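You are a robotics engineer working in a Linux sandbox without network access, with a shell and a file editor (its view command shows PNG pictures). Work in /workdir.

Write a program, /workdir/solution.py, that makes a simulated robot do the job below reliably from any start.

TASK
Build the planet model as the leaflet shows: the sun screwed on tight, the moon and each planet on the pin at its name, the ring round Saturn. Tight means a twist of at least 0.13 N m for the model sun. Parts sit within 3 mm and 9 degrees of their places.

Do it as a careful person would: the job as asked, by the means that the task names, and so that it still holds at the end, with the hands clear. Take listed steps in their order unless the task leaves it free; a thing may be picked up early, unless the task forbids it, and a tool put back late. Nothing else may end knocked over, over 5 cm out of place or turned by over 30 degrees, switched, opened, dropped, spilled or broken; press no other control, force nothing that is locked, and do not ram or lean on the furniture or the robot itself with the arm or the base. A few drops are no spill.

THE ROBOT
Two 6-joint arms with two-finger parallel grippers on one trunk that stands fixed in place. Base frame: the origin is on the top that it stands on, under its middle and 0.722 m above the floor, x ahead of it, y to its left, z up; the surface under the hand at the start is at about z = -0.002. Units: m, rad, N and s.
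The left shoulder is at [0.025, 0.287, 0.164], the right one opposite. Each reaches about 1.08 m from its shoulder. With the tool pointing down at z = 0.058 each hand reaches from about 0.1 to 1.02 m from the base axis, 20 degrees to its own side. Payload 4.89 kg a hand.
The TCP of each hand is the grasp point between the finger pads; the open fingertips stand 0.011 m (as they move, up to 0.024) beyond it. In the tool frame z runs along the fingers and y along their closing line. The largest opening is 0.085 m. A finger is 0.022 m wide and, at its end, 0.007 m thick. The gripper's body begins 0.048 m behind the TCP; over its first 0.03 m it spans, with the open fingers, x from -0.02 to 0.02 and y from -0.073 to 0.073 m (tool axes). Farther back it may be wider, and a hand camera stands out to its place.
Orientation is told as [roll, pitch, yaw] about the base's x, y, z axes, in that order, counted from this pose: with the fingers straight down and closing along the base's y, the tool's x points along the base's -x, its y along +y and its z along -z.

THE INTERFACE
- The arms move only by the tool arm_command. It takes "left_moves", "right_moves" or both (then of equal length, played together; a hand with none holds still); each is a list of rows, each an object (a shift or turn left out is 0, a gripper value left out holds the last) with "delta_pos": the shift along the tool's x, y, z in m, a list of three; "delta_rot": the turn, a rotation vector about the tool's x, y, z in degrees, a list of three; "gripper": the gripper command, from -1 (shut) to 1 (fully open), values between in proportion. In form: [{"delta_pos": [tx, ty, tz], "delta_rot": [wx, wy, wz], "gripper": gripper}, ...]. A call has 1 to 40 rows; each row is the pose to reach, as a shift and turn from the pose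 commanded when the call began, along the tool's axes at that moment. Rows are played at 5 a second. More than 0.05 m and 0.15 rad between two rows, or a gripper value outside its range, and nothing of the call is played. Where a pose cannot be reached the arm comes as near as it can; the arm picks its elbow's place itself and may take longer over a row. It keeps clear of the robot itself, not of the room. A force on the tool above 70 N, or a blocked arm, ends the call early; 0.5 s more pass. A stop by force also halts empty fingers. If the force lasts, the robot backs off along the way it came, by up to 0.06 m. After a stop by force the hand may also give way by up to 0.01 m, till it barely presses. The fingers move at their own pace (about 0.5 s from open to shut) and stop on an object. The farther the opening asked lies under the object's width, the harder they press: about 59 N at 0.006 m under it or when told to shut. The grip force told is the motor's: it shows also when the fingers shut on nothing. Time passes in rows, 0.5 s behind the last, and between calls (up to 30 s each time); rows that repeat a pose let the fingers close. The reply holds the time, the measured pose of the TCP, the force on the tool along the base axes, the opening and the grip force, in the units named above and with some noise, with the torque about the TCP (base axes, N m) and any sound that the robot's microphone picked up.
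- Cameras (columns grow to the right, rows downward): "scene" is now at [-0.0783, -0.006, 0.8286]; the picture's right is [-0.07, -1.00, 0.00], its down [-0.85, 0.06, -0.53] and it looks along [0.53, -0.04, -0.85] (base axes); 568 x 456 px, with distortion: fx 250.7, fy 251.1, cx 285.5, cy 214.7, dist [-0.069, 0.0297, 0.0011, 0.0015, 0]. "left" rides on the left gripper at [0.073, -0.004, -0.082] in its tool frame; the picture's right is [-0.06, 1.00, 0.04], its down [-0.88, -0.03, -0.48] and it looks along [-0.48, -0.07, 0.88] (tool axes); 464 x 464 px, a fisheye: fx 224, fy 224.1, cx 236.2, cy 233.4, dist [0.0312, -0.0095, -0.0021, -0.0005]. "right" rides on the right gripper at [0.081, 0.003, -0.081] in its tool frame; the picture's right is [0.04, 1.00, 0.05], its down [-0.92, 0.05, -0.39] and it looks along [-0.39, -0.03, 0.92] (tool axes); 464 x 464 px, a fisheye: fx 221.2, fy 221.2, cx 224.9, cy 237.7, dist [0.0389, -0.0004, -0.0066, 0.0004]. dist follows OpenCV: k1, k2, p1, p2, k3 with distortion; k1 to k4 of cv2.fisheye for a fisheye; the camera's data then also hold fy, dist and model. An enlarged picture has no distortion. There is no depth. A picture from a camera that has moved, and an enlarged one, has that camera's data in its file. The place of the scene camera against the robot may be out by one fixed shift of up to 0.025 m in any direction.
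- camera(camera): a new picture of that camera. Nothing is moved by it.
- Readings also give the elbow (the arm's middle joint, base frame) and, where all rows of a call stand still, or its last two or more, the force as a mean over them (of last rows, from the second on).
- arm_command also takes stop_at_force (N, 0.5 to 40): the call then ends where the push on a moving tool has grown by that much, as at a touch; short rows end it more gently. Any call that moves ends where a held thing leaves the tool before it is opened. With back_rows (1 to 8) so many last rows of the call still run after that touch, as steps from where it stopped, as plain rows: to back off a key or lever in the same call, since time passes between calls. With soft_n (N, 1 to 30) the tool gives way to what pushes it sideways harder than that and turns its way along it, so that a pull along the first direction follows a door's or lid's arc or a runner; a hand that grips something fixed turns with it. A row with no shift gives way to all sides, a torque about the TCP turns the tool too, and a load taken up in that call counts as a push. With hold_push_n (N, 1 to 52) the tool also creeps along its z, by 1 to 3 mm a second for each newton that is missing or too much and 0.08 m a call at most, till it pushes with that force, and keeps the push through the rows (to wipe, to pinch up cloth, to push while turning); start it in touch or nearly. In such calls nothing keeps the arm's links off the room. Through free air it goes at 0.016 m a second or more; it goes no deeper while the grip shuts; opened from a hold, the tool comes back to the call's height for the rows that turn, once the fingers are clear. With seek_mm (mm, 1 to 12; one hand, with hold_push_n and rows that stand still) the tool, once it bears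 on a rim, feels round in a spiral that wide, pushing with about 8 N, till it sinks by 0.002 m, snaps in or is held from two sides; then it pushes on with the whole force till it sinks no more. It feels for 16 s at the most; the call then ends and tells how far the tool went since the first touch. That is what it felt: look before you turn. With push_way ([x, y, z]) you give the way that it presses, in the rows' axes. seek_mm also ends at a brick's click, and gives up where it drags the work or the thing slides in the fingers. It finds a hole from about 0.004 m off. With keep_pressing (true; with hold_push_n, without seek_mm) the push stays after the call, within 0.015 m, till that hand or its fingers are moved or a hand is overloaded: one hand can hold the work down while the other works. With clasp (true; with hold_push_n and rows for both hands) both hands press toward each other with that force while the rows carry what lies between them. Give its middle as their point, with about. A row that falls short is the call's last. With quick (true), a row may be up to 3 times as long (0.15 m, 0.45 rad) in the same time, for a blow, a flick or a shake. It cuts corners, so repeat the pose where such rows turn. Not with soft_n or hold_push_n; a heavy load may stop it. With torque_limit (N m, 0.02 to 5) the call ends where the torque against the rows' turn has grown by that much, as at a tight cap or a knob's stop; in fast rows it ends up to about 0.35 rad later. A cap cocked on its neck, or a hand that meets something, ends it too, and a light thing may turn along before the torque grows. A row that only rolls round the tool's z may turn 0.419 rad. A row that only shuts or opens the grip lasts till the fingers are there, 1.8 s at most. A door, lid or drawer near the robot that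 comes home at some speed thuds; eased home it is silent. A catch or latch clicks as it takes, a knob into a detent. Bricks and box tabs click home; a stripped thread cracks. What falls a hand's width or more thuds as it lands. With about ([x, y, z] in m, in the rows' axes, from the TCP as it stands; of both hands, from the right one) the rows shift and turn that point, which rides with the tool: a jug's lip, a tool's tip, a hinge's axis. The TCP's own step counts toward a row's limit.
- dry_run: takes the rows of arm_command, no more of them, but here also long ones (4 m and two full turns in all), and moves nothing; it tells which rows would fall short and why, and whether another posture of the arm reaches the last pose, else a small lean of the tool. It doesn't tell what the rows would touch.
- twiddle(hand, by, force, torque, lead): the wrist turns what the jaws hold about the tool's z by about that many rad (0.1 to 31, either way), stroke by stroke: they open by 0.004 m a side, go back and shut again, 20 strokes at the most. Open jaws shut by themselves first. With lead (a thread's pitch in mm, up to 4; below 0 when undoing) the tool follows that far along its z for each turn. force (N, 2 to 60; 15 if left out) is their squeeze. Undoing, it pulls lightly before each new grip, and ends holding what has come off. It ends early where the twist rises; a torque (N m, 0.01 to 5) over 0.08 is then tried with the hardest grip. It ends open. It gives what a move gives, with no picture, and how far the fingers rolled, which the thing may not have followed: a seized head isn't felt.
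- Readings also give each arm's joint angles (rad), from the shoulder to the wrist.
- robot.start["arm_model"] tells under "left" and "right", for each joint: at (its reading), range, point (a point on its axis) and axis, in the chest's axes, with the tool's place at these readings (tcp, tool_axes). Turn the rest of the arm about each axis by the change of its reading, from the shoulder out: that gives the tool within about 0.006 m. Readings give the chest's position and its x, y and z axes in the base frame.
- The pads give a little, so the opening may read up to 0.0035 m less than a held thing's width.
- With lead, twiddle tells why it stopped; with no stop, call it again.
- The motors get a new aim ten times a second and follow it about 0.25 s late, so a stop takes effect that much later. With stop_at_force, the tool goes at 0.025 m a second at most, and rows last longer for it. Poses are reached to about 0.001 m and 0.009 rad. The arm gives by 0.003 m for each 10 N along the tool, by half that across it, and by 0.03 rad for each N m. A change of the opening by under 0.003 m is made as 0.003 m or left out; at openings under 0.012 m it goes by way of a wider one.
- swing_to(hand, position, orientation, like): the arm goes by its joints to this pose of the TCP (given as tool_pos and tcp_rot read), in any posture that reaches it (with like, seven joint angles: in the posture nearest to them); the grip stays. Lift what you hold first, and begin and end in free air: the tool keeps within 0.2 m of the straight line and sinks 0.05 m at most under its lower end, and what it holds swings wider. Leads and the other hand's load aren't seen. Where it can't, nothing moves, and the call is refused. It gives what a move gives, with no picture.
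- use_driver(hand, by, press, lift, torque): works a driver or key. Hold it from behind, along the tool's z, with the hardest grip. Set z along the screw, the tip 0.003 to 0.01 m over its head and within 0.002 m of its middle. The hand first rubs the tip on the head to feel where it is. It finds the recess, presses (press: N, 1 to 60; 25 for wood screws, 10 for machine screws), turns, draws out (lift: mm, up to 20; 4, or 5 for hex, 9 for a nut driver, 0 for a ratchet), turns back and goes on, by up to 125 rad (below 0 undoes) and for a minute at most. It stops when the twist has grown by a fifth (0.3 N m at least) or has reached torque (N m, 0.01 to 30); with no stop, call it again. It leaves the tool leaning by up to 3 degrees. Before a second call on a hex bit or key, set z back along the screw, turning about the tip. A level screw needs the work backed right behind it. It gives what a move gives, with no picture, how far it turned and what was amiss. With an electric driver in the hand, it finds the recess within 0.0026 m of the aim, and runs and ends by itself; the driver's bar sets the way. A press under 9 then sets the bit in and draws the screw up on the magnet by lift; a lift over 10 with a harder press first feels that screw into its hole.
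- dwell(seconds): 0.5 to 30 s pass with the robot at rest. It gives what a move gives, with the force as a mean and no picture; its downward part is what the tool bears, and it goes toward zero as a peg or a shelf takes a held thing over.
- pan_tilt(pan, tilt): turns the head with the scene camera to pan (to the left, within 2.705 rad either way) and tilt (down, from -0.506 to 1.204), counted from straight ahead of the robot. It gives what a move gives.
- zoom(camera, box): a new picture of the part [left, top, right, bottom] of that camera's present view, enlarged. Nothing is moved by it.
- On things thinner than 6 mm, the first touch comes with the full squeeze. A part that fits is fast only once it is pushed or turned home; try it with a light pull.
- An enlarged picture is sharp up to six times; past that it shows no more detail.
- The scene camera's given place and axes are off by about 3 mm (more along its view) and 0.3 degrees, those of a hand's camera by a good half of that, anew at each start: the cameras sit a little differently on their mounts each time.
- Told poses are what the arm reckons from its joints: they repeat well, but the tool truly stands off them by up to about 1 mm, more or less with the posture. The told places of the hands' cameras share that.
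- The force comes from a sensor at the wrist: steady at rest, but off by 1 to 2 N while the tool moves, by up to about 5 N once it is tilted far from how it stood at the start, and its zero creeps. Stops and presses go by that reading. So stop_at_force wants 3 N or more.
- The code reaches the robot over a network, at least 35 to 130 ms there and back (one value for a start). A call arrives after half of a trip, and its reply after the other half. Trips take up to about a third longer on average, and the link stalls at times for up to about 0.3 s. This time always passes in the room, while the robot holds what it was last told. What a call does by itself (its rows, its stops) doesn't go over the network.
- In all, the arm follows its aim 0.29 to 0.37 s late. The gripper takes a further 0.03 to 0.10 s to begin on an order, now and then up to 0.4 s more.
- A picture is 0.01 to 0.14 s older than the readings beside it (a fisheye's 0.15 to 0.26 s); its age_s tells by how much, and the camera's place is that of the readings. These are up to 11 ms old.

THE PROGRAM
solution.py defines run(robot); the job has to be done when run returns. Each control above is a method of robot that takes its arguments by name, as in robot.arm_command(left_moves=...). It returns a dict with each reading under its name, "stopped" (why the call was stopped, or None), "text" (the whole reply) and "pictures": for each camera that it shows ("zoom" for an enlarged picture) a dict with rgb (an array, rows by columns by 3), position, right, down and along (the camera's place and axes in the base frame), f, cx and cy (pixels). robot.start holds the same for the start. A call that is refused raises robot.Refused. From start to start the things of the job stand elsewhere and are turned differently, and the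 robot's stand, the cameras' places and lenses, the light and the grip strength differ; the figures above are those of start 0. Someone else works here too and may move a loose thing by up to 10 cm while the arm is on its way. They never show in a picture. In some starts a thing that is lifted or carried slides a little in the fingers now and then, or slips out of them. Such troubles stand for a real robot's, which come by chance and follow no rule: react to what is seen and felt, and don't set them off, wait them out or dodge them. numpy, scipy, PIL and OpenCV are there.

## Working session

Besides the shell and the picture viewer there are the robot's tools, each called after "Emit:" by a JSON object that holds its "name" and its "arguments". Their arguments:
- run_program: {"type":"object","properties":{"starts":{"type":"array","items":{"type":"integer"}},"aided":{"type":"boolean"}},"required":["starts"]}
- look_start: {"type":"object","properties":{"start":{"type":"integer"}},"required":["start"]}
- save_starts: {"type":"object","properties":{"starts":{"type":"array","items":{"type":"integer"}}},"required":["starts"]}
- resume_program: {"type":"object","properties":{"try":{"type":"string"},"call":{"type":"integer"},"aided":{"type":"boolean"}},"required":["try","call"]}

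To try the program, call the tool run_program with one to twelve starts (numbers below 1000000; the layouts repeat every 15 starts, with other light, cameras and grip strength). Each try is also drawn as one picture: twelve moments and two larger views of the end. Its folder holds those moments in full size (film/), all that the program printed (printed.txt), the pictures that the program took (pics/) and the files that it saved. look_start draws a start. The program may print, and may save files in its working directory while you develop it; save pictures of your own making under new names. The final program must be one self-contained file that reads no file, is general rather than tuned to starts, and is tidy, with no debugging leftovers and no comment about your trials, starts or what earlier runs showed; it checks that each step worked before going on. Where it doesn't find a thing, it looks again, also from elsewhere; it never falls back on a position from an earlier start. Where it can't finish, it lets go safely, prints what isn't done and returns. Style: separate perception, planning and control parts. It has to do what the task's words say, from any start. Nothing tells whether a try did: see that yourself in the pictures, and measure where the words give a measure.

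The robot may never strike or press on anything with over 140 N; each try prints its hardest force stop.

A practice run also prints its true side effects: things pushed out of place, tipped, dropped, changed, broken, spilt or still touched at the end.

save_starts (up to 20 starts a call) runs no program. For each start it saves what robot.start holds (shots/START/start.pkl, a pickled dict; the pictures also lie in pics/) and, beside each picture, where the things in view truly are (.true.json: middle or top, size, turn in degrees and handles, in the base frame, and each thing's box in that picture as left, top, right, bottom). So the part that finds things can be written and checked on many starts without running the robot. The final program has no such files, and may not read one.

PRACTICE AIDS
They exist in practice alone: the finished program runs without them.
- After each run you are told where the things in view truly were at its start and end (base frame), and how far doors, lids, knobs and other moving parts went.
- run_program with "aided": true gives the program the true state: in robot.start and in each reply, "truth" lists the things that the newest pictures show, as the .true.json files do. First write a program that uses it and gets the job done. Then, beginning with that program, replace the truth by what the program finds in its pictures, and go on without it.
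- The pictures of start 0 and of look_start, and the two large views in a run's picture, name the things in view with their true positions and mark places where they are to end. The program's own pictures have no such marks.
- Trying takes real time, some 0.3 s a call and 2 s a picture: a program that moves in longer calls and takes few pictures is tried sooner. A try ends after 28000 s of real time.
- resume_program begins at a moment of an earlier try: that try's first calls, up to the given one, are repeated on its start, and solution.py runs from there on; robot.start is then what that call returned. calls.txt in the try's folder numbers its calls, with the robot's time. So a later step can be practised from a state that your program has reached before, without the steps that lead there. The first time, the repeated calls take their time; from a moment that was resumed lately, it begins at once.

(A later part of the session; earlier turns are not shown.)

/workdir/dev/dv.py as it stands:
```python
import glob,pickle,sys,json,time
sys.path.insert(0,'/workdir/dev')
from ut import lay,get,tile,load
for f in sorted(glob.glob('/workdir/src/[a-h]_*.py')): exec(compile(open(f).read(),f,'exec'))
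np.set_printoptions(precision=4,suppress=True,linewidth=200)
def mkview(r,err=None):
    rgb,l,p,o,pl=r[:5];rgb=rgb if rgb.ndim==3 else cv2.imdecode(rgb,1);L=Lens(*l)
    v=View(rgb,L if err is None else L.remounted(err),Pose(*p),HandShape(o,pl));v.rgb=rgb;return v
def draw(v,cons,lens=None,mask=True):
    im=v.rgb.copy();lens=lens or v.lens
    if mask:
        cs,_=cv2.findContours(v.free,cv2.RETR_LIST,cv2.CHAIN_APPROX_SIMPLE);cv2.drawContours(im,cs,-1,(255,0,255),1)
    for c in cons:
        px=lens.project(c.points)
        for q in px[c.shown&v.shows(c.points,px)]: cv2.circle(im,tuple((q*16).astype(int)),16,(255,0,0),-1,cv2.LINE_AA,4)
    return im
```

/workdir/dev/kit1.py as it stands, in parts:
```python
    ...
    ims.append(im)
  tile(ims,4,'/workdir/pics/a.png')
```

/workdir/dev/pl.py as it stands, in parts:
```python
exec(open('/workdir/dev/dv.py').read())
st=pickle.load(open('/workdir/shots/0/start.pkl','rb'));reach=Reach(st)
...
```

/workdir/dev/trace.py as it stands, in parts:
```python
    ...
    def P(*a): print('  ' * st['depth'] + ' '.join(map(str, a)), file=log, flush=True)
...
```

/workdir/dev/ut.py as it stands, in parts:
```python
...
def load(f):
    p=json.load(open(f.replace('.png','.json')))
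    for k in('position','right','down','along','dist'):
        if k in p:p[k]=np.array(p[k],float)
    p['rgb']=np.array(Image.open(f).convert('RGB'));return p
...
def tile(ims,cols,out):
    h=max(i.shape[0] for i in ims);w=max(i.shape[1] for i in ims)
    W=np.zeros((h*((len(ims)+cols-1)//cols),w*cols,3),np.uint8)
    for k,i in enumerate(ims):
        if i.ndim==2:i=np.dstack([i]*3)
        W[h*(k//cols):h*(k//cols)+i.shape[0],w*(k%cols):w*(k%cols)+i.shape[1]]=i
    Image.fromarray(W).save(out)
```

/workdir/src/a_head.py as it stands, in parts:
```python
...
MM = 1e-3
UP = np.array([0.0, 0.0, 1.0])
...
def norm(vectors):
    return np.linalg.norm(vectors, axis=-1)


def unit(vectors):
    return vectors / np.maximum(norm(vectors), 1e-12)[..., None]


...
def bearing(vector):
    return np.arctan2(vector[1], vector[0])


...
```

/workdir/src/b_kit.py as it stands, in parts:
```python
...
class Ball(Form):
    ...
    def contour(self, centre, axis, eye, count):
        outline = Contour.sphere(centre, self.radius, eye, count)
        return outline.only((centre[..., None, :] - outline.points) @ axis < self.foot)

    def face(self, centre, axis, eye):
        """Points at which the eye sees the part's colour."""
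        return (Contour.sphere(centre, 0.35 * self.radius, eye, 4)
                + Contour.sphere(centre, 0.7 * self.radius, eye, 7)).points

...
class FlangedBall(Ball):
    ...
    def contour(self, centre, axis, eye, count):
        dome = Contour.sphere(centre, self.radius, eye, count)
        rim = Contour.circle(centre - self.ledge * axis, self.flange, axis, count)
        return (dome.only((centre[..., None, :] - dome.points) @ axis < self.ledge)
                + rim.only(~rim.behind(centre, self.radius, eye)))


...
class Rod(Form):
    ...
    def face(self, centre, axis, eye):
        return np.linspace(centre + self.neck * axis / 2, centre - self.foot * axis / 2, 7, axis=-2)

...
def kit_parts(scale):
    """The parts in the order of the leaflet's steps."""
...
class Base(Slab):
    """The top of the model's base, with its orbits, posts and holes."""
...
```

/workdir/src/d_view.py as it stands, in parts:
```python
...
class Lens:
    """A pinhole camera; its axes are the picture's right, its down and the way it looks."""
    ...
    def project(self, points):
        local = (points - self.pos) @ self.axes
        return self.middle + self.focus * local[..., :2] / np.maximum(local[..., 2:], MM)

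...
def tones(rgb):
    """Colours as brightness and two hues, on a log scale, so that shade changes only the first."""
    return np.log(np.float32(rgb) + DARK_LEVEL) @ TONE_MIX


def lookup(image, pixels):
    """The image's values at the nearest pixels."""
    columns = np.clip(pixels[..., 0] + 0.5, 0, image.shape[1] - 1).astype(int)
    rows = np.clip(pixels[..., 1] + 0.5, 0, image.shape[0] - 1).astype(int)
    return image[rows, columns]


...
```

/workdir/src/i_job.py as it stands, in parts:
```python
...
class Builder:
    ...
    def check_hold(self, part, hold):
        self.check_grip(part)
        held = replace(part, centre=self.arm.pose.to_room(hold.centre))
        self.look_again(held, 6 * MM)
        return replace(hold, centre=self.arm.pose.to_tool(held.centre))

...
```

```bash
cd /workdir && sed -n '/> place Mercury/,$p' runs/016_start4/log.txt | grep -E "> place|< check_hold|stop=7.0.*FORCE|hold=|< look_at_seat" | sed -E 's/^ +//; s/,\[[^]]*\]\)//' | cut -c1-250 | head -70; tail -12 runs/016_start17/log.txt | cut -c1-200; grep -m15 find_part runs/016_start22/log.txt | cut -c38-150
cat >> dev/dv.py <<'EOF'
def loadrun(r):
    d=pickle.load(open(glob.glob(f'/workdir/runs/{r}/data.pkl')[0],'rb'))
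    class L:
        def __getitem__(s,i): return mkview(d['raw'][i]) if not isinstance(i,slice) else [mkview(r) for r in d['raw'][i]]
    return d,L()
EOF
cat > dev/sv.py <<'EOF'
exec(open('/workdir/dev/dv.py').read())
ims=[]
for a in sys.argv[1:]:
    if 'start' in a: d,vs=loadrun(a);continue
    im=cv2.resize(vs[int(a)].rgb,(360,360),interpolation=cv2.INTER_AREA);cv2.putText(im,a,(3,14),0,0.5,(255,0,255));ims.append(im)
tile(ims,min(4,len(ims)),'/workdir/pics/a.png')
EOF
python dev/sv.py 016_start17 -2 -1 016_start22 11 12 13 14 15 016_start4 -1
```

```text
> place Mercury Hold([-0.3, 0.3, 14.3]
< check_hold Hold([-1.1, 2.5, 14.6]
< look_at_seat [463.2, -85.6, 48.5]
#145 294.3 arm_c 12 stop=7.0 [464.6, -86.5, 70.3] F [-0.3, 0.8, 1.1] w 17.2 T 0.01 stopped in row 8 FORCE
#146 297.2 arm_c 5 hold=14 seek=3 [463.9, -86.3, 62.7] F [0.0, -0.4, 1.6] w 17.2 T 0.0 the left tool went since the first touch: [-0.0007, 0.0001, -0.0074] stopped in row 5 (left hand): it sank and bears again, or is held from two sides; the commande
#147 299.4 arm_c 7 hold=14 [464.1, -86.3, 62.7] F [-2.9, 3.1, 14.4] w 17.2 T -0.02
> place Venus Hold([0.5, -0.1, 14.4]
< check_hold Hold([0.9, -0.0, 14.3]
< look_at_seat [388.5, -139.2, 51.6]
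#166 328.1 arm_c 12 stop=7.0 [389.1, -138.9, 66.8] F [0.0, 0.8, 0.7] w 23.5 T 0.0 stopped in row 12 FORCE
#167 330.2 arm_c 7 hold=14 [389.2, -139.0, 66.7] F [-5.3, 4.6, 14.6] w 23.5 T 0.0
> place Earth Hold([-0.1, -0.1, 14.3]
< check_hold Hold([0.3, 0.4, 14.4]
< look_at_seat [415.2, -62.2, 52.5]
#187 359.6 arm_c 7 hold=14 [415.5, -62.3, 66.9] F [-2.3, 3.3, 12.5] w 25.3 T -0.03
> place moon Hold([0.5, 0.2, 18.2]
< check_hold Hold([0.1, -0.2, 18.1]
< look_at_seat [418.6, -16.1, 46.6]
#206 396.2 arm_c 12 stop=7.0 [419.1, -15.9, 65.3] F [0.2, 0.8, 0.9] w 14.7 T -0.01 stopped in row 12 FORCE
#207 398.3 arm_c 7 hold=14 [419.2, -16.0, 65.2] F [-2.9, 3.4, 12.9] w 14.7 T 0.0
> place Mars Hold([-0.6, 0.2, 13.8]
< check_hold Hold([-0.2, 0.0, 13.8]
< look_at_seat [349.8, -101.0, 50.1]
#227 428.4 arm_c 7 hold=14 [350.3, -101.7, 64.0] F [-2.6, 4.4, 14.9] w 20.9 T -0.04
> place the rod of Jupiter Hold([0.3, -0.2, 15.2]
< check_hold Hold([4.4, 0.6, 15.5]
< look_at_seat [375.3, -13.9, 71.8]
#246 454.2 arm_c 17 stop=7.0 [373.8, -9.6, 101.4] F [0.3, 1.0, 0.6] w 11.2 T 0.0 stopped in row 8 FORCE
#247 460.5 arm_c 5 hold=14 seek=3 [375.3, -13.6, 86.8] F [-1.2, 1.4, 1.0] w 11.2 T 0.0 the left tool went since the first touch: [0.0014, -0.0039, -0.0146] stopped in row 5 (left hand): it sank and bears again, or is held from two sides; the commande
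#248 462.6 arm_c 7 hold=14 [375.7, -13.7, 86.7] F [-2.3, 3.1, 12.7] w 11.2 T 0.01
> place the rod of Saturn Hold([0.4, 0.3, 14.1]
< check_hold Hold([4.0, 1.0, 14.3]
< look_at_seat [299.8, -56.2, 71.9]
#267 490.1 arm_c 18 stop=7.0 [303.8, -57.1, 100.4] F [0.2, 0.4, 0.9] w 11.2 T -0.01 stopped in row 8 FORCE
#268 498.4 arm_c 5 hold=14 seek=3 [301.7, -55.1, 85.5] F [0.3, 0.9, 0.2] w 11.2 T -0.01 the left tool went since the first touch: [-0.002, 0.0019, -0.0147] stopped in row 5 (left hand): it sank and bears again, or is held from two sides; the commande
#269 500.5 arm_c 7 hold=14 [302.0, -55.6, 85.5] F [-1.9, 3.4, 12.6] w 11.2 T -0.03
> place the rod of Uranus Hold([-0.2, -0.0, 14.4]
< check_hold Hold([3.0, 0.7, 14.5]
< look_at_seat [329.6, 33.2, 45.9]
#288 530.1 arm_c 17 stop=7.0 [327.2, 34.8, 74.8] F [0.5, 0.5, 0.3] w 11.7 T -0.02 stopped in row 7 FORCE
#289 536.0 arm_c 5 hold=14 seek=3 [329.8, 33.7, 60.2] F [-0.4, 0.6, 1.0] w 11.7 T -0.02 the left tool went since the first touch: [0.0026, -0.0014, -0.0146] stopped in row 5 (left hand): it sank and bears again, or is held from two sides; the command
#290 538.1 arm_c 7 hold=14 [330.1, 33.4, 60.1] F [-2.9, 3.1, 14.0] w 11.7 T -0.02
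> place the rod of Neptune Hold([0.4, 0.1, 14.6]
< check_hold Hold([-2.2, -3.2, 14.8]
< look_at_seat [261.3, -2.3, 45.9]
#309 565.8 arm_c 17 stop=7.0 [262.4, 1.4, 74.5] F [0.3, 0.5, 0.8] w 11.7 T -0.03 stopped in row 8 FORCE
#310 573.8 arm_c 5 hold=14 seek=3 [261.0, -1.8, 59.9] F [-0.2, 0.5, 0.8] w 11.7 T -0.01 the left tool went since the first touch: [-0.0014, -0.0034, -0.0146] stopped in row 5 (left hand): it sank and bears again, or is held from two sides; the comman
#311 575.9 arm_c 7 hold=14 [261.2, -2.0, 59.9] F [-2.0, 2.6, 14.1] w 11.7 T -0.01
> place Jupiter Hold([0.1, 0.1, 12.1]
< check_hold Hold([0.6, 0.1, 12.3]
< look_at_seat [376.4, -13.7, 101.5]
#332 608.8 arm_c 7 hold=14 [377.2, -13.9, 114.0] F [-1.3, 2.3, 14.3] w 44.0 T -0.04
> place Saturn Hold([0.5, -0.0, 12.5]
< check_hold Hold([0.7, -0.1, 12.7]
< look_at_seat [300.0, -56.3, 97.7]
#353 642.4 arm_c 7 hold=14 [300.6, -57.6, 110.3] F [-0.3, 2.3, 14.2] w 41.6 T -0.03
> place Uranus Hold([0.4, 0.4, 14.2]
< check_hold Hold([0.0, 0.2, 14.2]
< look_at_seat [330.2, 33.5, 68.8]
#377 676.7 arm_c 7 hold=14 [330.7, 32.2, 82.9] F [-0.5, 1.0, 13.5] w 29.3 T -0.02
> place Neptune Hold([-0.3, 0.1, 13.2]
< check_hold Hold([-0.6, 0.1, 13.4]
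< look_at_seat [261.2, -1.8, 68.3]
#398 708.5 arm_c 7 hold=14 [261.0, -2.8, 81.4] F [-0.6, 1.4, 12.8] w 28.4 T -0.01
> place the ring Hold([0.5, 0.0, 13.7]
< check_hold Hold([1.1, -0.3, 13.6]
< look_at_seat [299.8, -56.8, 97.7]
#418 744.7 arm_c 17 stop=7.0 [299.4, -56.4, 112.7] F [-0.1, 0.8, 0.8] w 55.2 T -0.01 stopped in row 17 FORCE
#419 746.8 arm_c 7 hold=14 [300.0, -56.7, 113.0] F [-2.1, 1.6, 14.5] w 55.2 T -0.03
    #206 442.2 arm_c 1 [751.2, -344.4, 85.7] F [-1.3, -0.7, 1.1] w 32.6 T 0.12
    > look_again Mars 0.008
      #207 443.3 dwell [751.2, -344.4, 85.7] F [-1.2, -0.8, 1.0] w 32.6 T 0.13
      = find_part (v42) Mars .. 0.001 -> Seen([757.6, -352.2, 19.8],[0.0, 0.0, 1.0],0.92) (0.1s)
    < look_again [0.3, -0.6, -0.0]
    #209 446.3 arm_c 11 stop=7.0 [751.2, -344.4, 35.3] F [-0.7, -1.8, 0.6] w 32.6 T 0.13
    > look_again Mars 0.004
      #210 447.4 dwell [751.2, -344.4, 35.5] F [-0.6, -1.5, 0.8] w 32.6 T 0.11
      = find_part (v43) Mars .. 0.001 -> None (0.1s)
      TROUBLE Mars is not where it was
    TROUBLE Mars is not where it was
  TROUBLE Mars is not where it was
 the rod of Jupiter .. 0.002 -> Seen([601.0, -395.9, 62.8],[-0.003, 0.004, 1.0],0.61) (2.7s)
 the rod of Saturn .. 0.002 -> None (2.7s)
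 sun .. 0.002 -> Seen([671.3, -437.5, 20.8],[0.0, 0.0, 1.0],0.75) (0.9s)
 Jupiter .. 0.002 -> Seen([379.0, 94.9, 25.2],[0.0, 0.0, 1.0],0.92) (2.4s)
 the rod of Uranus .. 0.002 -> Seen([571.5, -359.5, 37.3],[-0.002, 0.005, 1.0],0.75) (2.1s)
 the rod of Neptune .. 0.002 -> Seen([299.5, -24.0, 37.0],[0.019, 0.027, 0.999],0.68) (2.1s)
 Saturn .. 0.002 -> Seen([701.0, -303.0, 21.4],[-0.008, 0.004, 1.0],0.74) (5.0s)
 the ring .. 0.002 -> Seen([351.2, 31.7, 8.1],[0.01, -0.001, 1.0],0.93) (1.0s)
 Uranus .. 0.002 -> Seen([340.5, 142.5, 18.3],[0.0, 0.0, 1.0],0.95) (1.7s)
 Neptune .. 0.002 -> Seen([621.1, -301.3, 18.2],[0.0, 0.0, 1.0],0.94) (0.4s)
 Earth .. 0.002 -> Seen([414.6, 51.1, 16.5],[0.0, 0.0, 1.0],0.85) (0.5s)
 Venus .. 0.002 -> Seen([653.5, -341.4, 16.1],[0.0, 0.0, 1.0],0.92) (2.4s)
 Mars .. 0.002 -> Seen([736.4, -346.7, 14.5],[0.0, 0.0, 1.0],0.79) (0.8s)
 Mercury .. 0.002 -> Seen([298.9, 96.5, 12.4],[0.0, 0.0, 1.0],0.87) (1.8s)
 moon .. 0.002 -> Seen([668.5, -262.8, 11.0],[0.0, 0.0, 1.0],0.80) (2.2s)
```

View /workdir/pics/a.png

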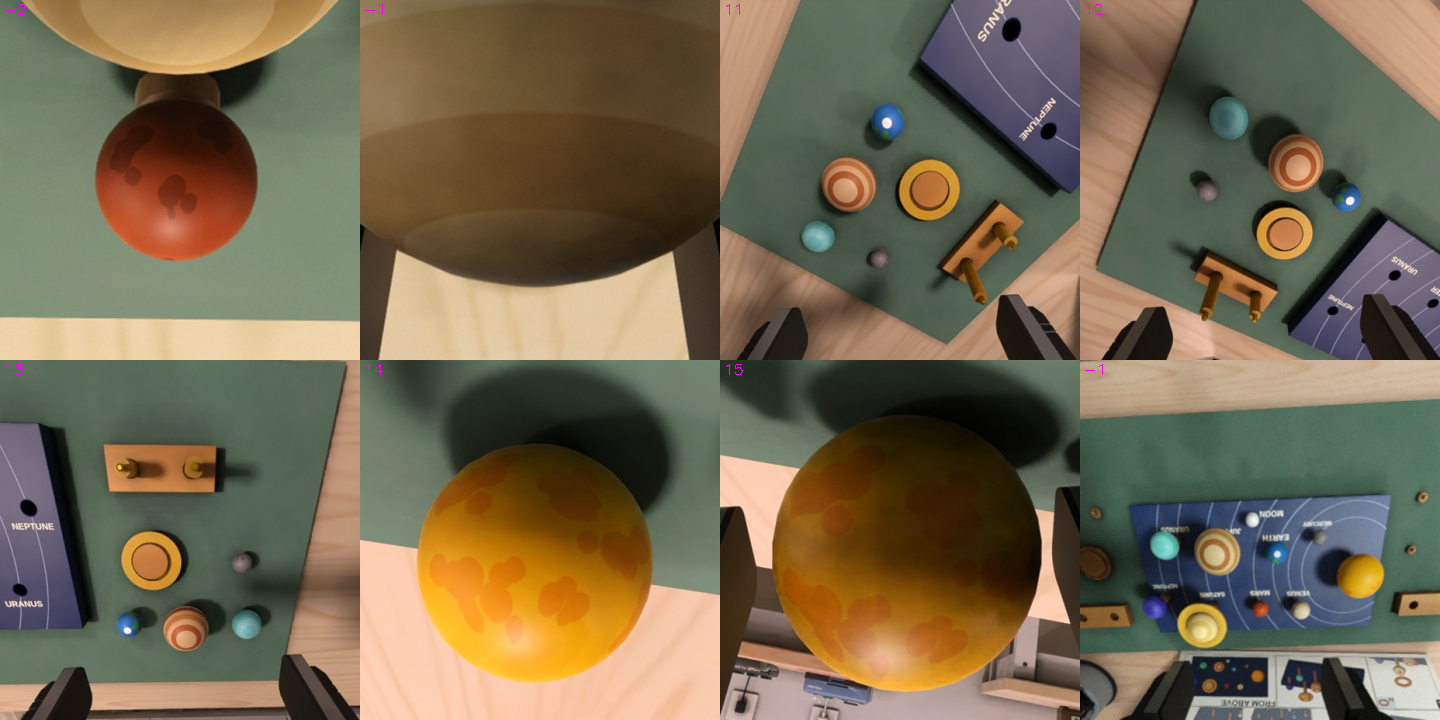

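```bash
cd /workdir && grep -A4 "> check_hold" runs/016_start4/log.txt | grep find_part | sed -E 's/^ += find_part//' | cut -c1-120; cat > /tmp/t.py <<'EOF'
exec(open('/workdir/dev/dv.py').read())
import re
d,vs=loadrun('016_start4');b=Base(*d['base']);P={p.name:p for p in kit_parts(b.scale)}
L=open('runs/016_start4/log.txt').read();ims=[]
for m in re.finditer(r'> check_hold.*?find_part \(v(\d+)\) (.*?) \.\. .*?Seen\((\[.*?\]),(\[.*?\])',L,re.S):
    v=vs[int(m[1])];p=P[m[2]]
    if p.name in('sun','Venus','Mars','Neptune','Earth','Uranus','Jupiter'):continue
    ims.append(draw(v,[p.form.contour(np.array(eval(m[3]))*MM,unit(np.array(eval(m[4]))),v.lens.pos,48)]))
tile(ims,4,'pics/a.png')
EOF
python /tmp/t.py
```

```text
 (v16) sun .. 0.001 -> Seen([458.3, 37.2, 76.8],[0.0, 0.0, 1.0],0.87) (0.1s)
 (v19) sun .. 0.001 -> Seen([467.8, -148.1, 113.8],[0.0, 0.0, 1.0],0.88) (0.1s)
 (v24) Mercury .. 0.001 -> Seen([459.2, -86.3, 97.6],[0.0, 0.0, 1.0],0.63) (0.1s)
 (v29) Venus .. 0.001 -> Seen([387.5, -138.0, 100.9],[0.0, 0.0, 1.0],0.83) (0.1s)
 (v34) Earth .. 0.001 -> Seen([414.6, -62.6, 102.5],[0.0, 0.0, 1.0],0.87) (0.1s)
 (v39) moon .. 0.001 -> Seen([419.0, -15.6, 96.5],[0.0, 0.0, 1.0],0.73) (0.1s)
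 (v44) Mars .. 0.001 -> Seen([350.8, -101.1, 100.6],[0.0, 0.0, 1.0],0.85) (0.1s)
 (v54) the rod of Saturn .. 0.001 -> Seen([297.1, -55.0, 121.6],[0.002, 0.007, 1.0],0.76) (0.1s)
 (v59) the rod of Uranus .. 0.001 -> Seen([331.5, 30.5, 96.8],[-0.004, -0.006, 1.0],0.78) (0.1s)
 (v64) the rod of Neptune .. 0.001 -> Seen([259.5, -7.0, 95.6],[-0.01, -0.003, 1.0],0.85) (0.1s)
 (v69) Jupiter .. 0.001 -> Seen([376.4, -14.6, 150.7],[0.0, 0.0, 1.0],0.90) (0.1s)
 (v74) Saturn .. 0.001 -> Seen([298.9, -58.3, 148.6],[-0.01, 0.004, 1.0],0.85) (0.1s)
 (v79) Uranus .. 0.001 -> Seen([330.3, 33.4, 118.7],[0.0, 0.0, 1.0],0.85) (0.1s)
 (v84) Neptune .. 0.001 -> Seen([260.8, -2.2, 118.6],[0.0, 0.0, 1.0],0.88) (0.1s)
 (v89) the ring .. 0.001 -> Seen([300.1, -57.3, 147.7],[-0.0, 0.008, 1.0],0.85) (0.1s)
```

View /workdir/pics/a.png

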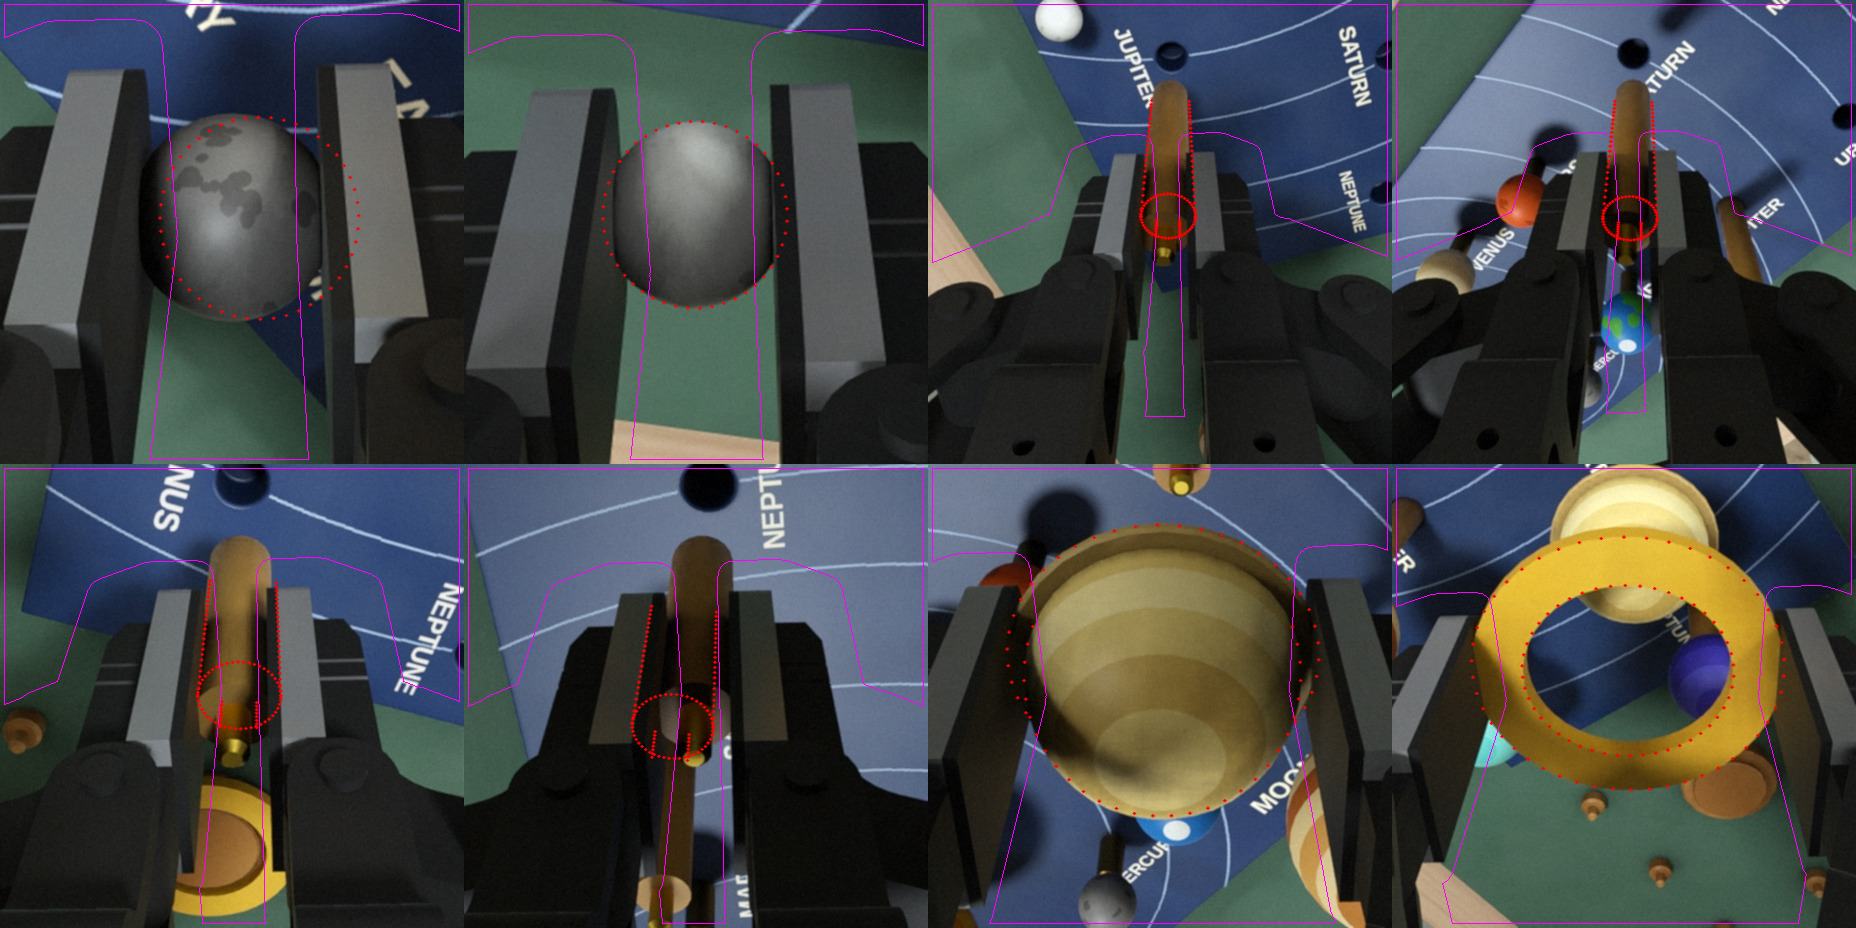

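```bash
cd /workdir && cat > dev/hue.py <<'EOF'
exec(open('/workdir/dev/dv.py').read())
import re,collections
H=collections.defaultdict(list)
for r in sorted(sum([glob.glob(f'/workdir/runs/{a}*') for a in sys.argv[1:]],[])):
    r=r.split('/')[-1];d,vs=loadrun(r);b=Base(*d['base']);P={p.name:p for p in kit_parts(b.scale)}
    for m in re.finditer(r'find_part \((v[v\d,]+)\) (.*?) \.\. [^\n]*?Seen\((\[.*?\]),(\[.*?\])',open(f'runs/{r}/log.txt').read()):
        p=P[m[2]];c=np.array(eval(m[3]))*MM
        for i in m[1].split(','):
            L=Lens(*d['raw'][int(i[1:])][1]);q=L.project(c)
            if q.min()<10 or q.max()>450:continue
            v=vs[int(i[1:])];H['rod' if 'rod' in p.name else p.name].append(np.median(lookup(v.tones,v.lens.project(p.form.face(c,UP,v.lens.pos)))[:,1:],0))
P['rod']=P['the rod of Saturn']
for n,h in H.items():
    h=np.array(h);a=np.degrees(np.arctan2(h[:,1],h[:,0]));a0=np.degrees(bearing(np.median(h,0)));a=(a-a0+180)%360-180+a0
    print(f'{n:9}',len(h),'nominal',tones(P[n].colour)[1:].round(2),'median',np.median(h,0).round(2),'sat',np.percentile(norm(h),[0,10,50,90,100]).round(2),'angle',np.percentile(a,[0,10,50,90,100]).round())
EOF
python dev/hue.py 016
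```

```text
rod       58 nominal [ 0.34 -0.76] median [ 0.36 -0.83] sat [0.63 0.68 0.89 1.4  1.7 ] angle [-76. -71. -68. -54. -50.]
sun       30 nominal [ 0.3  -1.66] median [ 0.34 -1.67] sat [0.21 1.06 1.68 2.16 2.43] angle [-83. -82. -78. -70. -49.]
Jupiter   14 nominal [ 0.21 -0.4 ] median [ 0.21 -0.38] sat [0.19 0.36 0.45 0.54 0.59] angle [-71. -70. -55. -43. -41.]
Saturn    14 nominal [ 0.11 -0.49] median [ 0.12 -0.43] sat [0.4  0.41 0.48 0.54 0.59] angle [-81. -80. -76. -64. -62.]
the ring  14 nominal [ 0.16 -1.  ] median [ 0.25 -0.93] sat [0.49 0.63 0.97 1.2  1.21] angle [-80. -79. -75. -60. -58.]
Uranus    14 nominal [-0.55 -0.05] median [-0.48 -0.06] sat [0.17 0.28 0.48 0.62 0.62] angle [-180. -178. -175. -159.  -39.]
Neptune   13 nominal [0.18 0.98] median [0.08 0.87] sat [0.74 0.77 0.88 0.9  0.93] angle [79. 81. 85. 87. 87.]
Earth     22 nominal [-0.92  0.53] median [-0.64  0.45] sat [0.16 0.63 0.77 0.96 1.05] angle [-35. 136. 146. 153. 171.]
Venus     21 nominal [ 0.12 -0.3 ] median [ 0.12 -0.26] sat [0.15 0.21 0.29 0.38 0.44] angle [-82. -75. -68. -63. -60.]
Mars      18 nominal [ 0.86 -0.61] median [ 0.85 -0.64] sat [0.87 0.94 1.07 1.2  1.26] angle [-46. -44. -37. -11. -10.]
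Mercury   22 nominal [ 0.02 -0.02] median [ 0.09 -0.05] sat [0.02 0.02 0.14 0.15 0.19] angle [-127. -123.  -47.  -17.  -14.]
moon      21 nominal [0. 0.] median [ 0.09 -0.03] sat [0.03 0.04 0.1  0.12 0.13] angle [-148. -145.  -39.  -13.  -10.]
```

```bash
cd /workdir; ls; wc -l src/*.py dev/*.py; cat mk.sh; cat src/a_head.py src/b_kit.py
```

```text
dev
lay
mk.sh
mont.py
pics
runs
shots
solution.py
src
start0
tl.py
  196 src/a_head.py
  211 src/b_kit.py
   62 src/c_hand.py
  158 src/d_view.py
  107 src/e_base.py
   88 src/f_parts.py
  210 src/g_plan.py
  101 src/h_control.py
  216 src/i_job.py
   21 dev/dv.py
   31 dev/e1.py
   22 dev/e2.py
   32 dev/e3.py
   52 dev/e4.py
   21 dev/e5.py
   54 dev/e6.py
   18 dev/e7.py
   15 dev/e8.py
   15 dev/hue.py
   79 dev/kit1.py
   56 dev/lib0.py
   22 dev/pl.py
   38 dev/reach.py
    6 dev/sv.py
   67 dev/trace.py
   25 dev/ut.py
 1923 total
cd /workdir; cat src/[a-z]_*.py dev/trace.py > solution.py
"""Builds the planet model that the leaflet shows.

The left arm does the work and looks with its own camera. The right arm is drawn back, since its
upper arm would push the leaflet if it reached out. For far parts the left hand leans outward.

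Layout of this file: geometry, the kit, the hand, perception, planning, control, the job.
"""
from dataclasses import astuple, dataclass, field, replace
from functools import cached_property
from itertools import product

import cv2
import numpy as np
from scipy.ndimage import gaussian_filter1d
from scipy.spatial.transform import Rotation

# ======================================================================================
# Geometry
# ======================================================================================

MM = 1e-3
UP = np.array([0.0, 0.0, 1.0])
LEVEL = np.array([1.0, 1.0, 0.0])
FINGERS_DOWN = np.diag([-1.0, 1.0, -1.0])


class Trouble(Exception):
    """A step did not go as it should."""


def norm(vectors):
    return np.linalg.norm(vectors, axis=-1)


def unit(vectors):
    return vectors / np.maximum(norm(vectors), 1e-12)[..., None]


def wrap(angle):
    return (angle + np.pi) % (2 * np.pi) - np.pi


def heading(angle):
    """Level unit vector(s) at that angle from the x axis."""
    return np.stack([np.cos(angle), np.sin(angle), np.zeros_like(angle, float)], -1)


def bearing(vector):
    return np.arctan2(vector[1], vector[0])


def turn(rotation_vector):
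    return cv2.Rodrigues(np.asarray(rotation_vector, float))[0]


def rotation_vector(matrix):
    return Rotation.from_matrix(matrix).as_rotvec()


def turn_between(start, end):
    """Rotation vector of the shortest turn from one unit vector to another."""
    across = np.cross(start, end)
    return unit(across) * np.arctan2(norm(across), start @ end)


def spheres(centres, radius):
    """Spheres as rows of x, y, z and radius."""
    return np.c_[centres, np.full(len(centres), radius)]


def grid(centre, span, step):
    """Points of a level square grid that lie within span of the centre."""
    ticks = step * np.arange(-int(span / step), int(span / step) + 1)
    offsets = np.stack(np.meshgrid(ticks, ticks, [0.0]), -1).reshape(-1, 3)
    return centre + offsets[norm(offsets) <= span]


@dataclass(frozen=True)
class Pose:
    """A pose of the TCP: fingers down, turned by yaw, then tipped by the rotation vector lean."""
    pos: np.ndarray
    yaw: float
    lean: np.ndarray = field(default_factory=lambda: np.zeros(3))

    @classmethod
    def of(cls, pos, axes, yaw_near=0.0):
        lean = turn_between(-UP, axes[:, 2])
        yaw = bearing(-turn(-lean) @ axes[:, 0])
        return cls(np.asarray(pos, float), yaw_near + wrap(yaw - yaw_near), lean)

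    @cached_property
    def axes(self):
        return turn(self.lean) @ turn(self.yaw * UP) @ FINGERS_DOWN

    def moved(self, shift):
        return replace(self, pos=self.pos + shift)

    def to_room(self, points):
        return self.pos + points @ self.axes.T

    def to_tool(self, points):
        return (points - self.pos) @ self.axes

    def placing(self, tool_point, room_point):
        """The pose with these axes that puts a point of the tool at a point of the room."""
        return self.moved(room_point - self.to_room(tool_point))

    def steps_to(self, goal, stride, swing=0.13):
        """Poses on the straight way to the goal, at most stride and swing apart."""
        turning = abs(goal.yaw - self.yaw) + norm(goal.lean - self.lean)
        count = int(max(norm(goal.pos - self.pos) / stride, turning / swing)) + 1
        return [Pose(self.pos + share * (goal.pos - self.pos),
                     self.yaw + share * (goal.yaw - self.yaw),
                     self.lean + share * (goal.lean - self.lean))
                for share in np.arange(1, count + 1) / count]


@dataclass(frozen=True)
class Slab:
    """A level rectangle: the top of the board or of the model's base."""
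    centre: np.ndarray
    yaw: float
    size: np.ndarray

    def to_room(self, points):
        return self.centre + np.asarray(points) @ turn(self.yaw * UP).T

    def to_slab(self, points):
        return (points - self.centre) @ turn(self.yaw * UP)

    def beyond(self, points):
        """How far points lie outside the rectangle, seen from above; below zero inside it."""
        return (np.abs(self.to_slab(points)[..., :2]) - self.size / 2).max(-1)


@dataclass(frozen=True)
class Contour:
    """Points on the edges of a thing, the edges' directions, and which of the points can be seen.

    Those marked as drawn lie on a thin bright line instead of a step. Leading array axes count
    places at which the thing is tried.
    """
    points: np.ndarray
    tangents: np.ndarray
    shown: np.ndarray
    drawn: np.ndarray

    @classmethod
    def of(cls, points, tangents):
        everywhere = np.ones(points.shape[:-1], bool)
        return cls(points, np.broadcast_to(tangents, points.shape), everywhere, ~everywhere)

    @classmethod
    def circle(cls, centre, radius, axis, count):
        first = unit(np.cross(axis, (0.8, 0.6, -0.1)))[..., None, :]
        second = np.cross(axis[..., None, :], first)
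        angles = np.linspace(0, 2 * np.pi, count, endpoint=False)[:, None]
        spokes = np.cos(angles) * first + np.sin(angles) * second
        return cls.of(centre[..., None, :] + np.asarray(radius)[..., None, None] * spokes,
                      np.cos(angles) * second - np.sin(angles) * first)

    @classmethod
    def segment(cls, start, end, count):
        return cls.of(np.linspace(start, end, count, axis=-2), unit(end - start)[..., None, :])

    @classmethod
    def sphere(cls, centre, radius, eye, count):
        sine = radius / norm(eye - centre)
        return cls.circle(centre + (eye - centre) * np.asarray(sine ** 2)[..., None],
                          radius * np.sqrt(1 - sine ** 2), unit(eye - centre), count)

    @classmethod
    def cylinder(cls, top, radius, length, axis, eye, count):
        """The rim of a cylinder's top and its two flanks."""
        side = radius * unit(np.cross(axis, eye - top))
        flanks = (cls.segment(top + side, top + side - length * axis, count // 2)
                  + cls.segment(top - side, top - side - length * axis, count // 2))
        aslant = np.asarray(norm(np.cross(axis, eye - top)) > 3 * radius)[..., None]
        return cls.circle(top, radius, axis, count) + flanks.only(aslant)

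    def only(self, shown):
        return replace(self, shown=self.shown & shown)

    def behind(self, centre, radius, eye):
        """Which of the points a sphere hides from the eye."""
        sight = unit(eye - self.points)
        offset = centre[..., None, :] - self.points
        return ((offset * sight).sum(-1) > 0) & (norm(np.cross(offset, sight)) < radius)

    def __add__(self, other):
        return Contour(np.concatenate([self.points, other.points], -2),
                       np.concatenate([self.tangents, other.tangents], -2),
                       np.concatenate([self.shown, other.shown], -1),
                       np.concatenate([self.drawn, other.drawn], -1))


# ======================================================================================
# The kit, at its nominal size; the size of the one at hand is measured on its base
# ======================================================================================

BOARD_SIZE = np.array([800, 320]) * MM
BASE_SIZE = np.array([330, 180]) * MM
BASE_HEIGHT = 20 * MM
POST_SITES = {"sun": (-123, 0), "Mercury": (-75, -45), "Venus": (-53, 48), "Earth": (-21, -30),
              "moon": (8, -68), "Mars": (3, 45)}
HOLE_SITES = {"Jupiter": (43, -40), "Saturn": (73, 45), "Uranus": (111, -45), "Neptune": (140, 30)}
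SITES = {name: np.array([*site, 0]) * MM for name, site in {**POST_SITES, **HOLE_SITES}.items()}
POST_HEIGHT, POST_RADIUS, SUN_POST_RADIUS = 18 * MM, 4.4 * MM, 8 * MM
PIN_HEIGHT, PIN_RADIUS, STUD_RADIUS = 9 * MM, 2.5 * MM, 4 * MM
HOLE_DEPTH, HOLE_RADIUS = 15 * MM, 6.25 * MM
THREAD_PITCH = 1.25 * MM


@dataclass(frozen=True)
class Form:
    """The shape of a part, measured from its centre: the point of its axis where it is gripped."""
    radius: float
    foot: float     # from the centre down to the underside
    rack: float     # height of the underside over the board while the part waits there

    def scaled(self, scale):
        return type(self)(*(scale * length for length in astuple(self)))

    @property
    def width(self):
        return 2 * self.radius


@dataclass(frozen=True)
class Ball(Form):
    """A sphere with a small flat underneath, in which the hole for the pin lies."""

    def contour(self, centre, axis, eye, count):
        outline = Contour.sphere(centre, self.radius, eye, count)
        return outline.only((centre[..., None, :] - outline.points) @ axis < self.foot)

    def face(self, centre, axis, eye):
        """Points at which the eye sees the part's colour."""
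        return (Contour.sphere(centre, 0.35 * self.radius, eye, 4)
                + Contour.sphere(centre, 0.7 * self.radius, eye, 7)).points

    def bulk(self, centre, axis):
        """Spheres, as rows of x, y, z and radius, that fill the part."""
        return spheres([centre], self.width / 2)

    def rack_bulk(self, spot, along):
        """Spheres that fill what the part waits on at this spot of the board."""
        return spheres([spot + self.rack * UP], self.rack)


@dataclass(frozen=True)
class FlangedBall(Ball):
    """A ball with a ledge just under its equator, on which the ring comes to lie."""
    flange: float
    ledge: float    # from the centre down to the top of the flange

    @property
    def width(self):
        return 2 * self.flange

    @property
    def shelf(self):
        """From the centre up to where the next part lies."""
        return -self.ledge

    def contour(self, centre, axis, eye, count):
        dome = Contour.sphere(centre, self.radius, eye, count)
        rim = Contour.circle(centre - self.ledge * axis, self.flange, axis, count)
        return (dome.only((centre[..., None, :] - dome.points) @ axis < self.ledge)
                + rim.only(~rim.behind(centre, self.radius, eye)))


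@dataclass(frozen=True)
class Rod(Form):
    """A round rod with a pin on its shoulder."""
    neck: float = 10 * MM   # from the centre up to the shoulder
    pin_radius: float = PIN_RADIUS
    pin_height: float = PIN_HEIGHT
    sunk: float = HOLE_DEPTH

    @property
    def shelf(self):
        return self.neck

    def contour(self, centre, axis, eye, count):
        shoulder = centre + self.neck * axis
        bare = self.neck + self.foot - self.sunk
        return (Contour.cylinder(shoulder, self.radius, bare, axis, eye, count)
                + pin_contour(shoulder, self.pin_radius, self.pin_height, axis, eye, count // 3))

    def face(self, centre, axis, eye):
        return np.linspace(centre + self.neck * axis / 2, centre - self.foot * axis / 2, 7, axis=-2)

    def bulk(self, centre, axis):
        heights = np.linspace(self.radius / 2 - self.foot, self.neck + self.pin_height / 2, 9)
        return spheres(centre + heights[:, None] * axis, 1.1 * self.radius)

    def rack_bulk(self, spot, along):
        offsets = np.array([-9, 0, 9])[:, None] * MM * along
        return spheres(spot + offsets + 7 * MM * UP, 15 * MM)


@dataclass(frozen=True)
class Ring(Form):
    """A flat ring."""
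    bore: float

    def contour(self, centre, axis, eye, count):
        top = centre + self.foot * axis
        return (Contour.circle(top, self.radius, axis, count)
                + Contour.circle(top, self.bore, axis, count))

    def face(self, centre, axis, eye):
        return Contour.circle(centre + self.foot * axis, (self.radius + self.bore) / 2, axis,
                              11).points

    def bulk(self, centre, axis):
        middle = Contour.circle(centre, (self.radius + self.bore) / 2, axis, 16)
        return spheres(middle.points, (self.radius - self.bore) / 2)

    def rack_bulk(self, spot, along):
        return spheres(grid(spot + self.rack / 2 * UP, self.bore, 9 * MM), self.rack)


def pin_contour(shoulder, radius, height, axis, eye, count):
    """The flanks of a pin, up to where its tip tapers."""
    side = radius * unit(np.cross(axis, eye - shoulder))
    low, high = shoulder + 0.15 * height * axis, shoulder + 0.75 * height * axis
    return (Contour.segment(low + side, high + side, count // 2)
            + Contour.segment(low - side, high - side, count // 2))


@dataclass(eq=False)
class Part:
    """A part of the model, and what is known of where it is."""
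    name: str
    site: str
    form: Form
    colour: tuple
    centre: np.ndarray = None
    axis: np.ndarray = field(default_factory=lambda: UP)
    mounted: bool = False


def kit_parts(scale):
    """The parts in the order of the leaflet's steps."""
    def ball(name, radius, foot, colour, rack=7):
        return Part(name, name, Ball(radius, foot, rack).scaled(scale * MM), colour)

    def rod(site, foot):
        return Part(f"the rod of {site}", site, Rod(6 * MM, foot * MM, 3 * MM).scaled(scale),
                    (150, 105, 45))

    return [ball("sun", 27, 24, (225, 165, 25), rack=0),
            ball("Mercury", 9.25, 7.75, (125, 122, 120)),
            ball("Venus", 12.5, 11, (210, 185, 135)),
            ball("Earth", 13.5, 11.9, (35, 100, 175)),
            ball("moon", 8, 5.8, (205, 205, 205)),
            ball("Mars", 11, 9.35, (200, 80, 40)),
            rod("Jupiter", 65), rod("Saturn", 65), rod("Uranus", 38), rod("Neptune", 38),
            ball("Jupiter", 23.5, 20.9, (200, 160, 105)),
            Part("Saturn", "Saturn", FlangedBall(19, 16.9, 7, 21.9, 2).scaled(scale * MM),
                 (225, 200, 120)),
            ball("Uranus", 15.5, 13.8, (115, 205, 195)),
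            ball("Neptune", 15, 13.3, (85, 70, 200)),
            Part("the ring", "Saturn", Ring(28.75, 2, 8, 19.5).scaled(scale * MM), (225, 190, 65))]


class Base(Slab):
    """The top of the model's base, with its orbits, posts and holes."""

    @property
    def scale(self):
        return self.size[0] / BASE_SIZE[0]

    def site(self, name, height=0.0):
        """The point at a nominal height over the place that bears this name."""
        return self.to_room(self.scale * (SITES[name] + height * UP))

    def contour(self, eye, taken=()):
        """What shows of the base, but for the posts and holes at the sites that are taken."""
        corners = self.to_room(np.array([(1, 1, 0), (-1, 1, 0), (-1, -1, 0), (1, -1, 0)])
                               * np.r_[self.size / 2, 0])
        pieces = [Contour.segment(start, end, 40).only(np.cross(end - start, eye - start)[2] > 0)
                  for start, end in zip(corners, np.roll(corners, -1, 0))]
        for name in SITES:
            if name not in ("sun", "moon"):
                radius = norm(self.site(name) - self.site("sun"))
                count = int(norm(SITES[name] - SITES["sun"]) / MM)
                orbit = Contour.circle(self.site("sun"), radius, UP, count)
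                pieces.append(replace(orbit, drawn=orbit.shown)
                              .only(self.beyond(orbit.points) < -5 * MM))
            if name not in taken:
                pieces.append(self.site_contour(name, eye, 16))
        return sum(pieces[1:], pieces[0])

    def site_contour(self, name, eye, count):
        if name in HOLE_SITES:
            return Contour.circle(self.site(name), self.scale * HOLE_RADIUS, UP, 2 * count)
        post, pin = (SUN_POST_RADIUS, STUD_RADIUS) if name == "sun" else (POST_RADIUS, PIN_RADIUS)
        shoulder = self.site(name, POST_HEIGHT)
        return (Contour.cylinder(shoulder, self.scale * post, self.scale * POST_HEIGHT, UP, eye,
                                 count)
                + pin_contour(shoulder, self.scale * pin, self.scale * PIN_HEIGHT, UP, eye,
                              count // 2))
```

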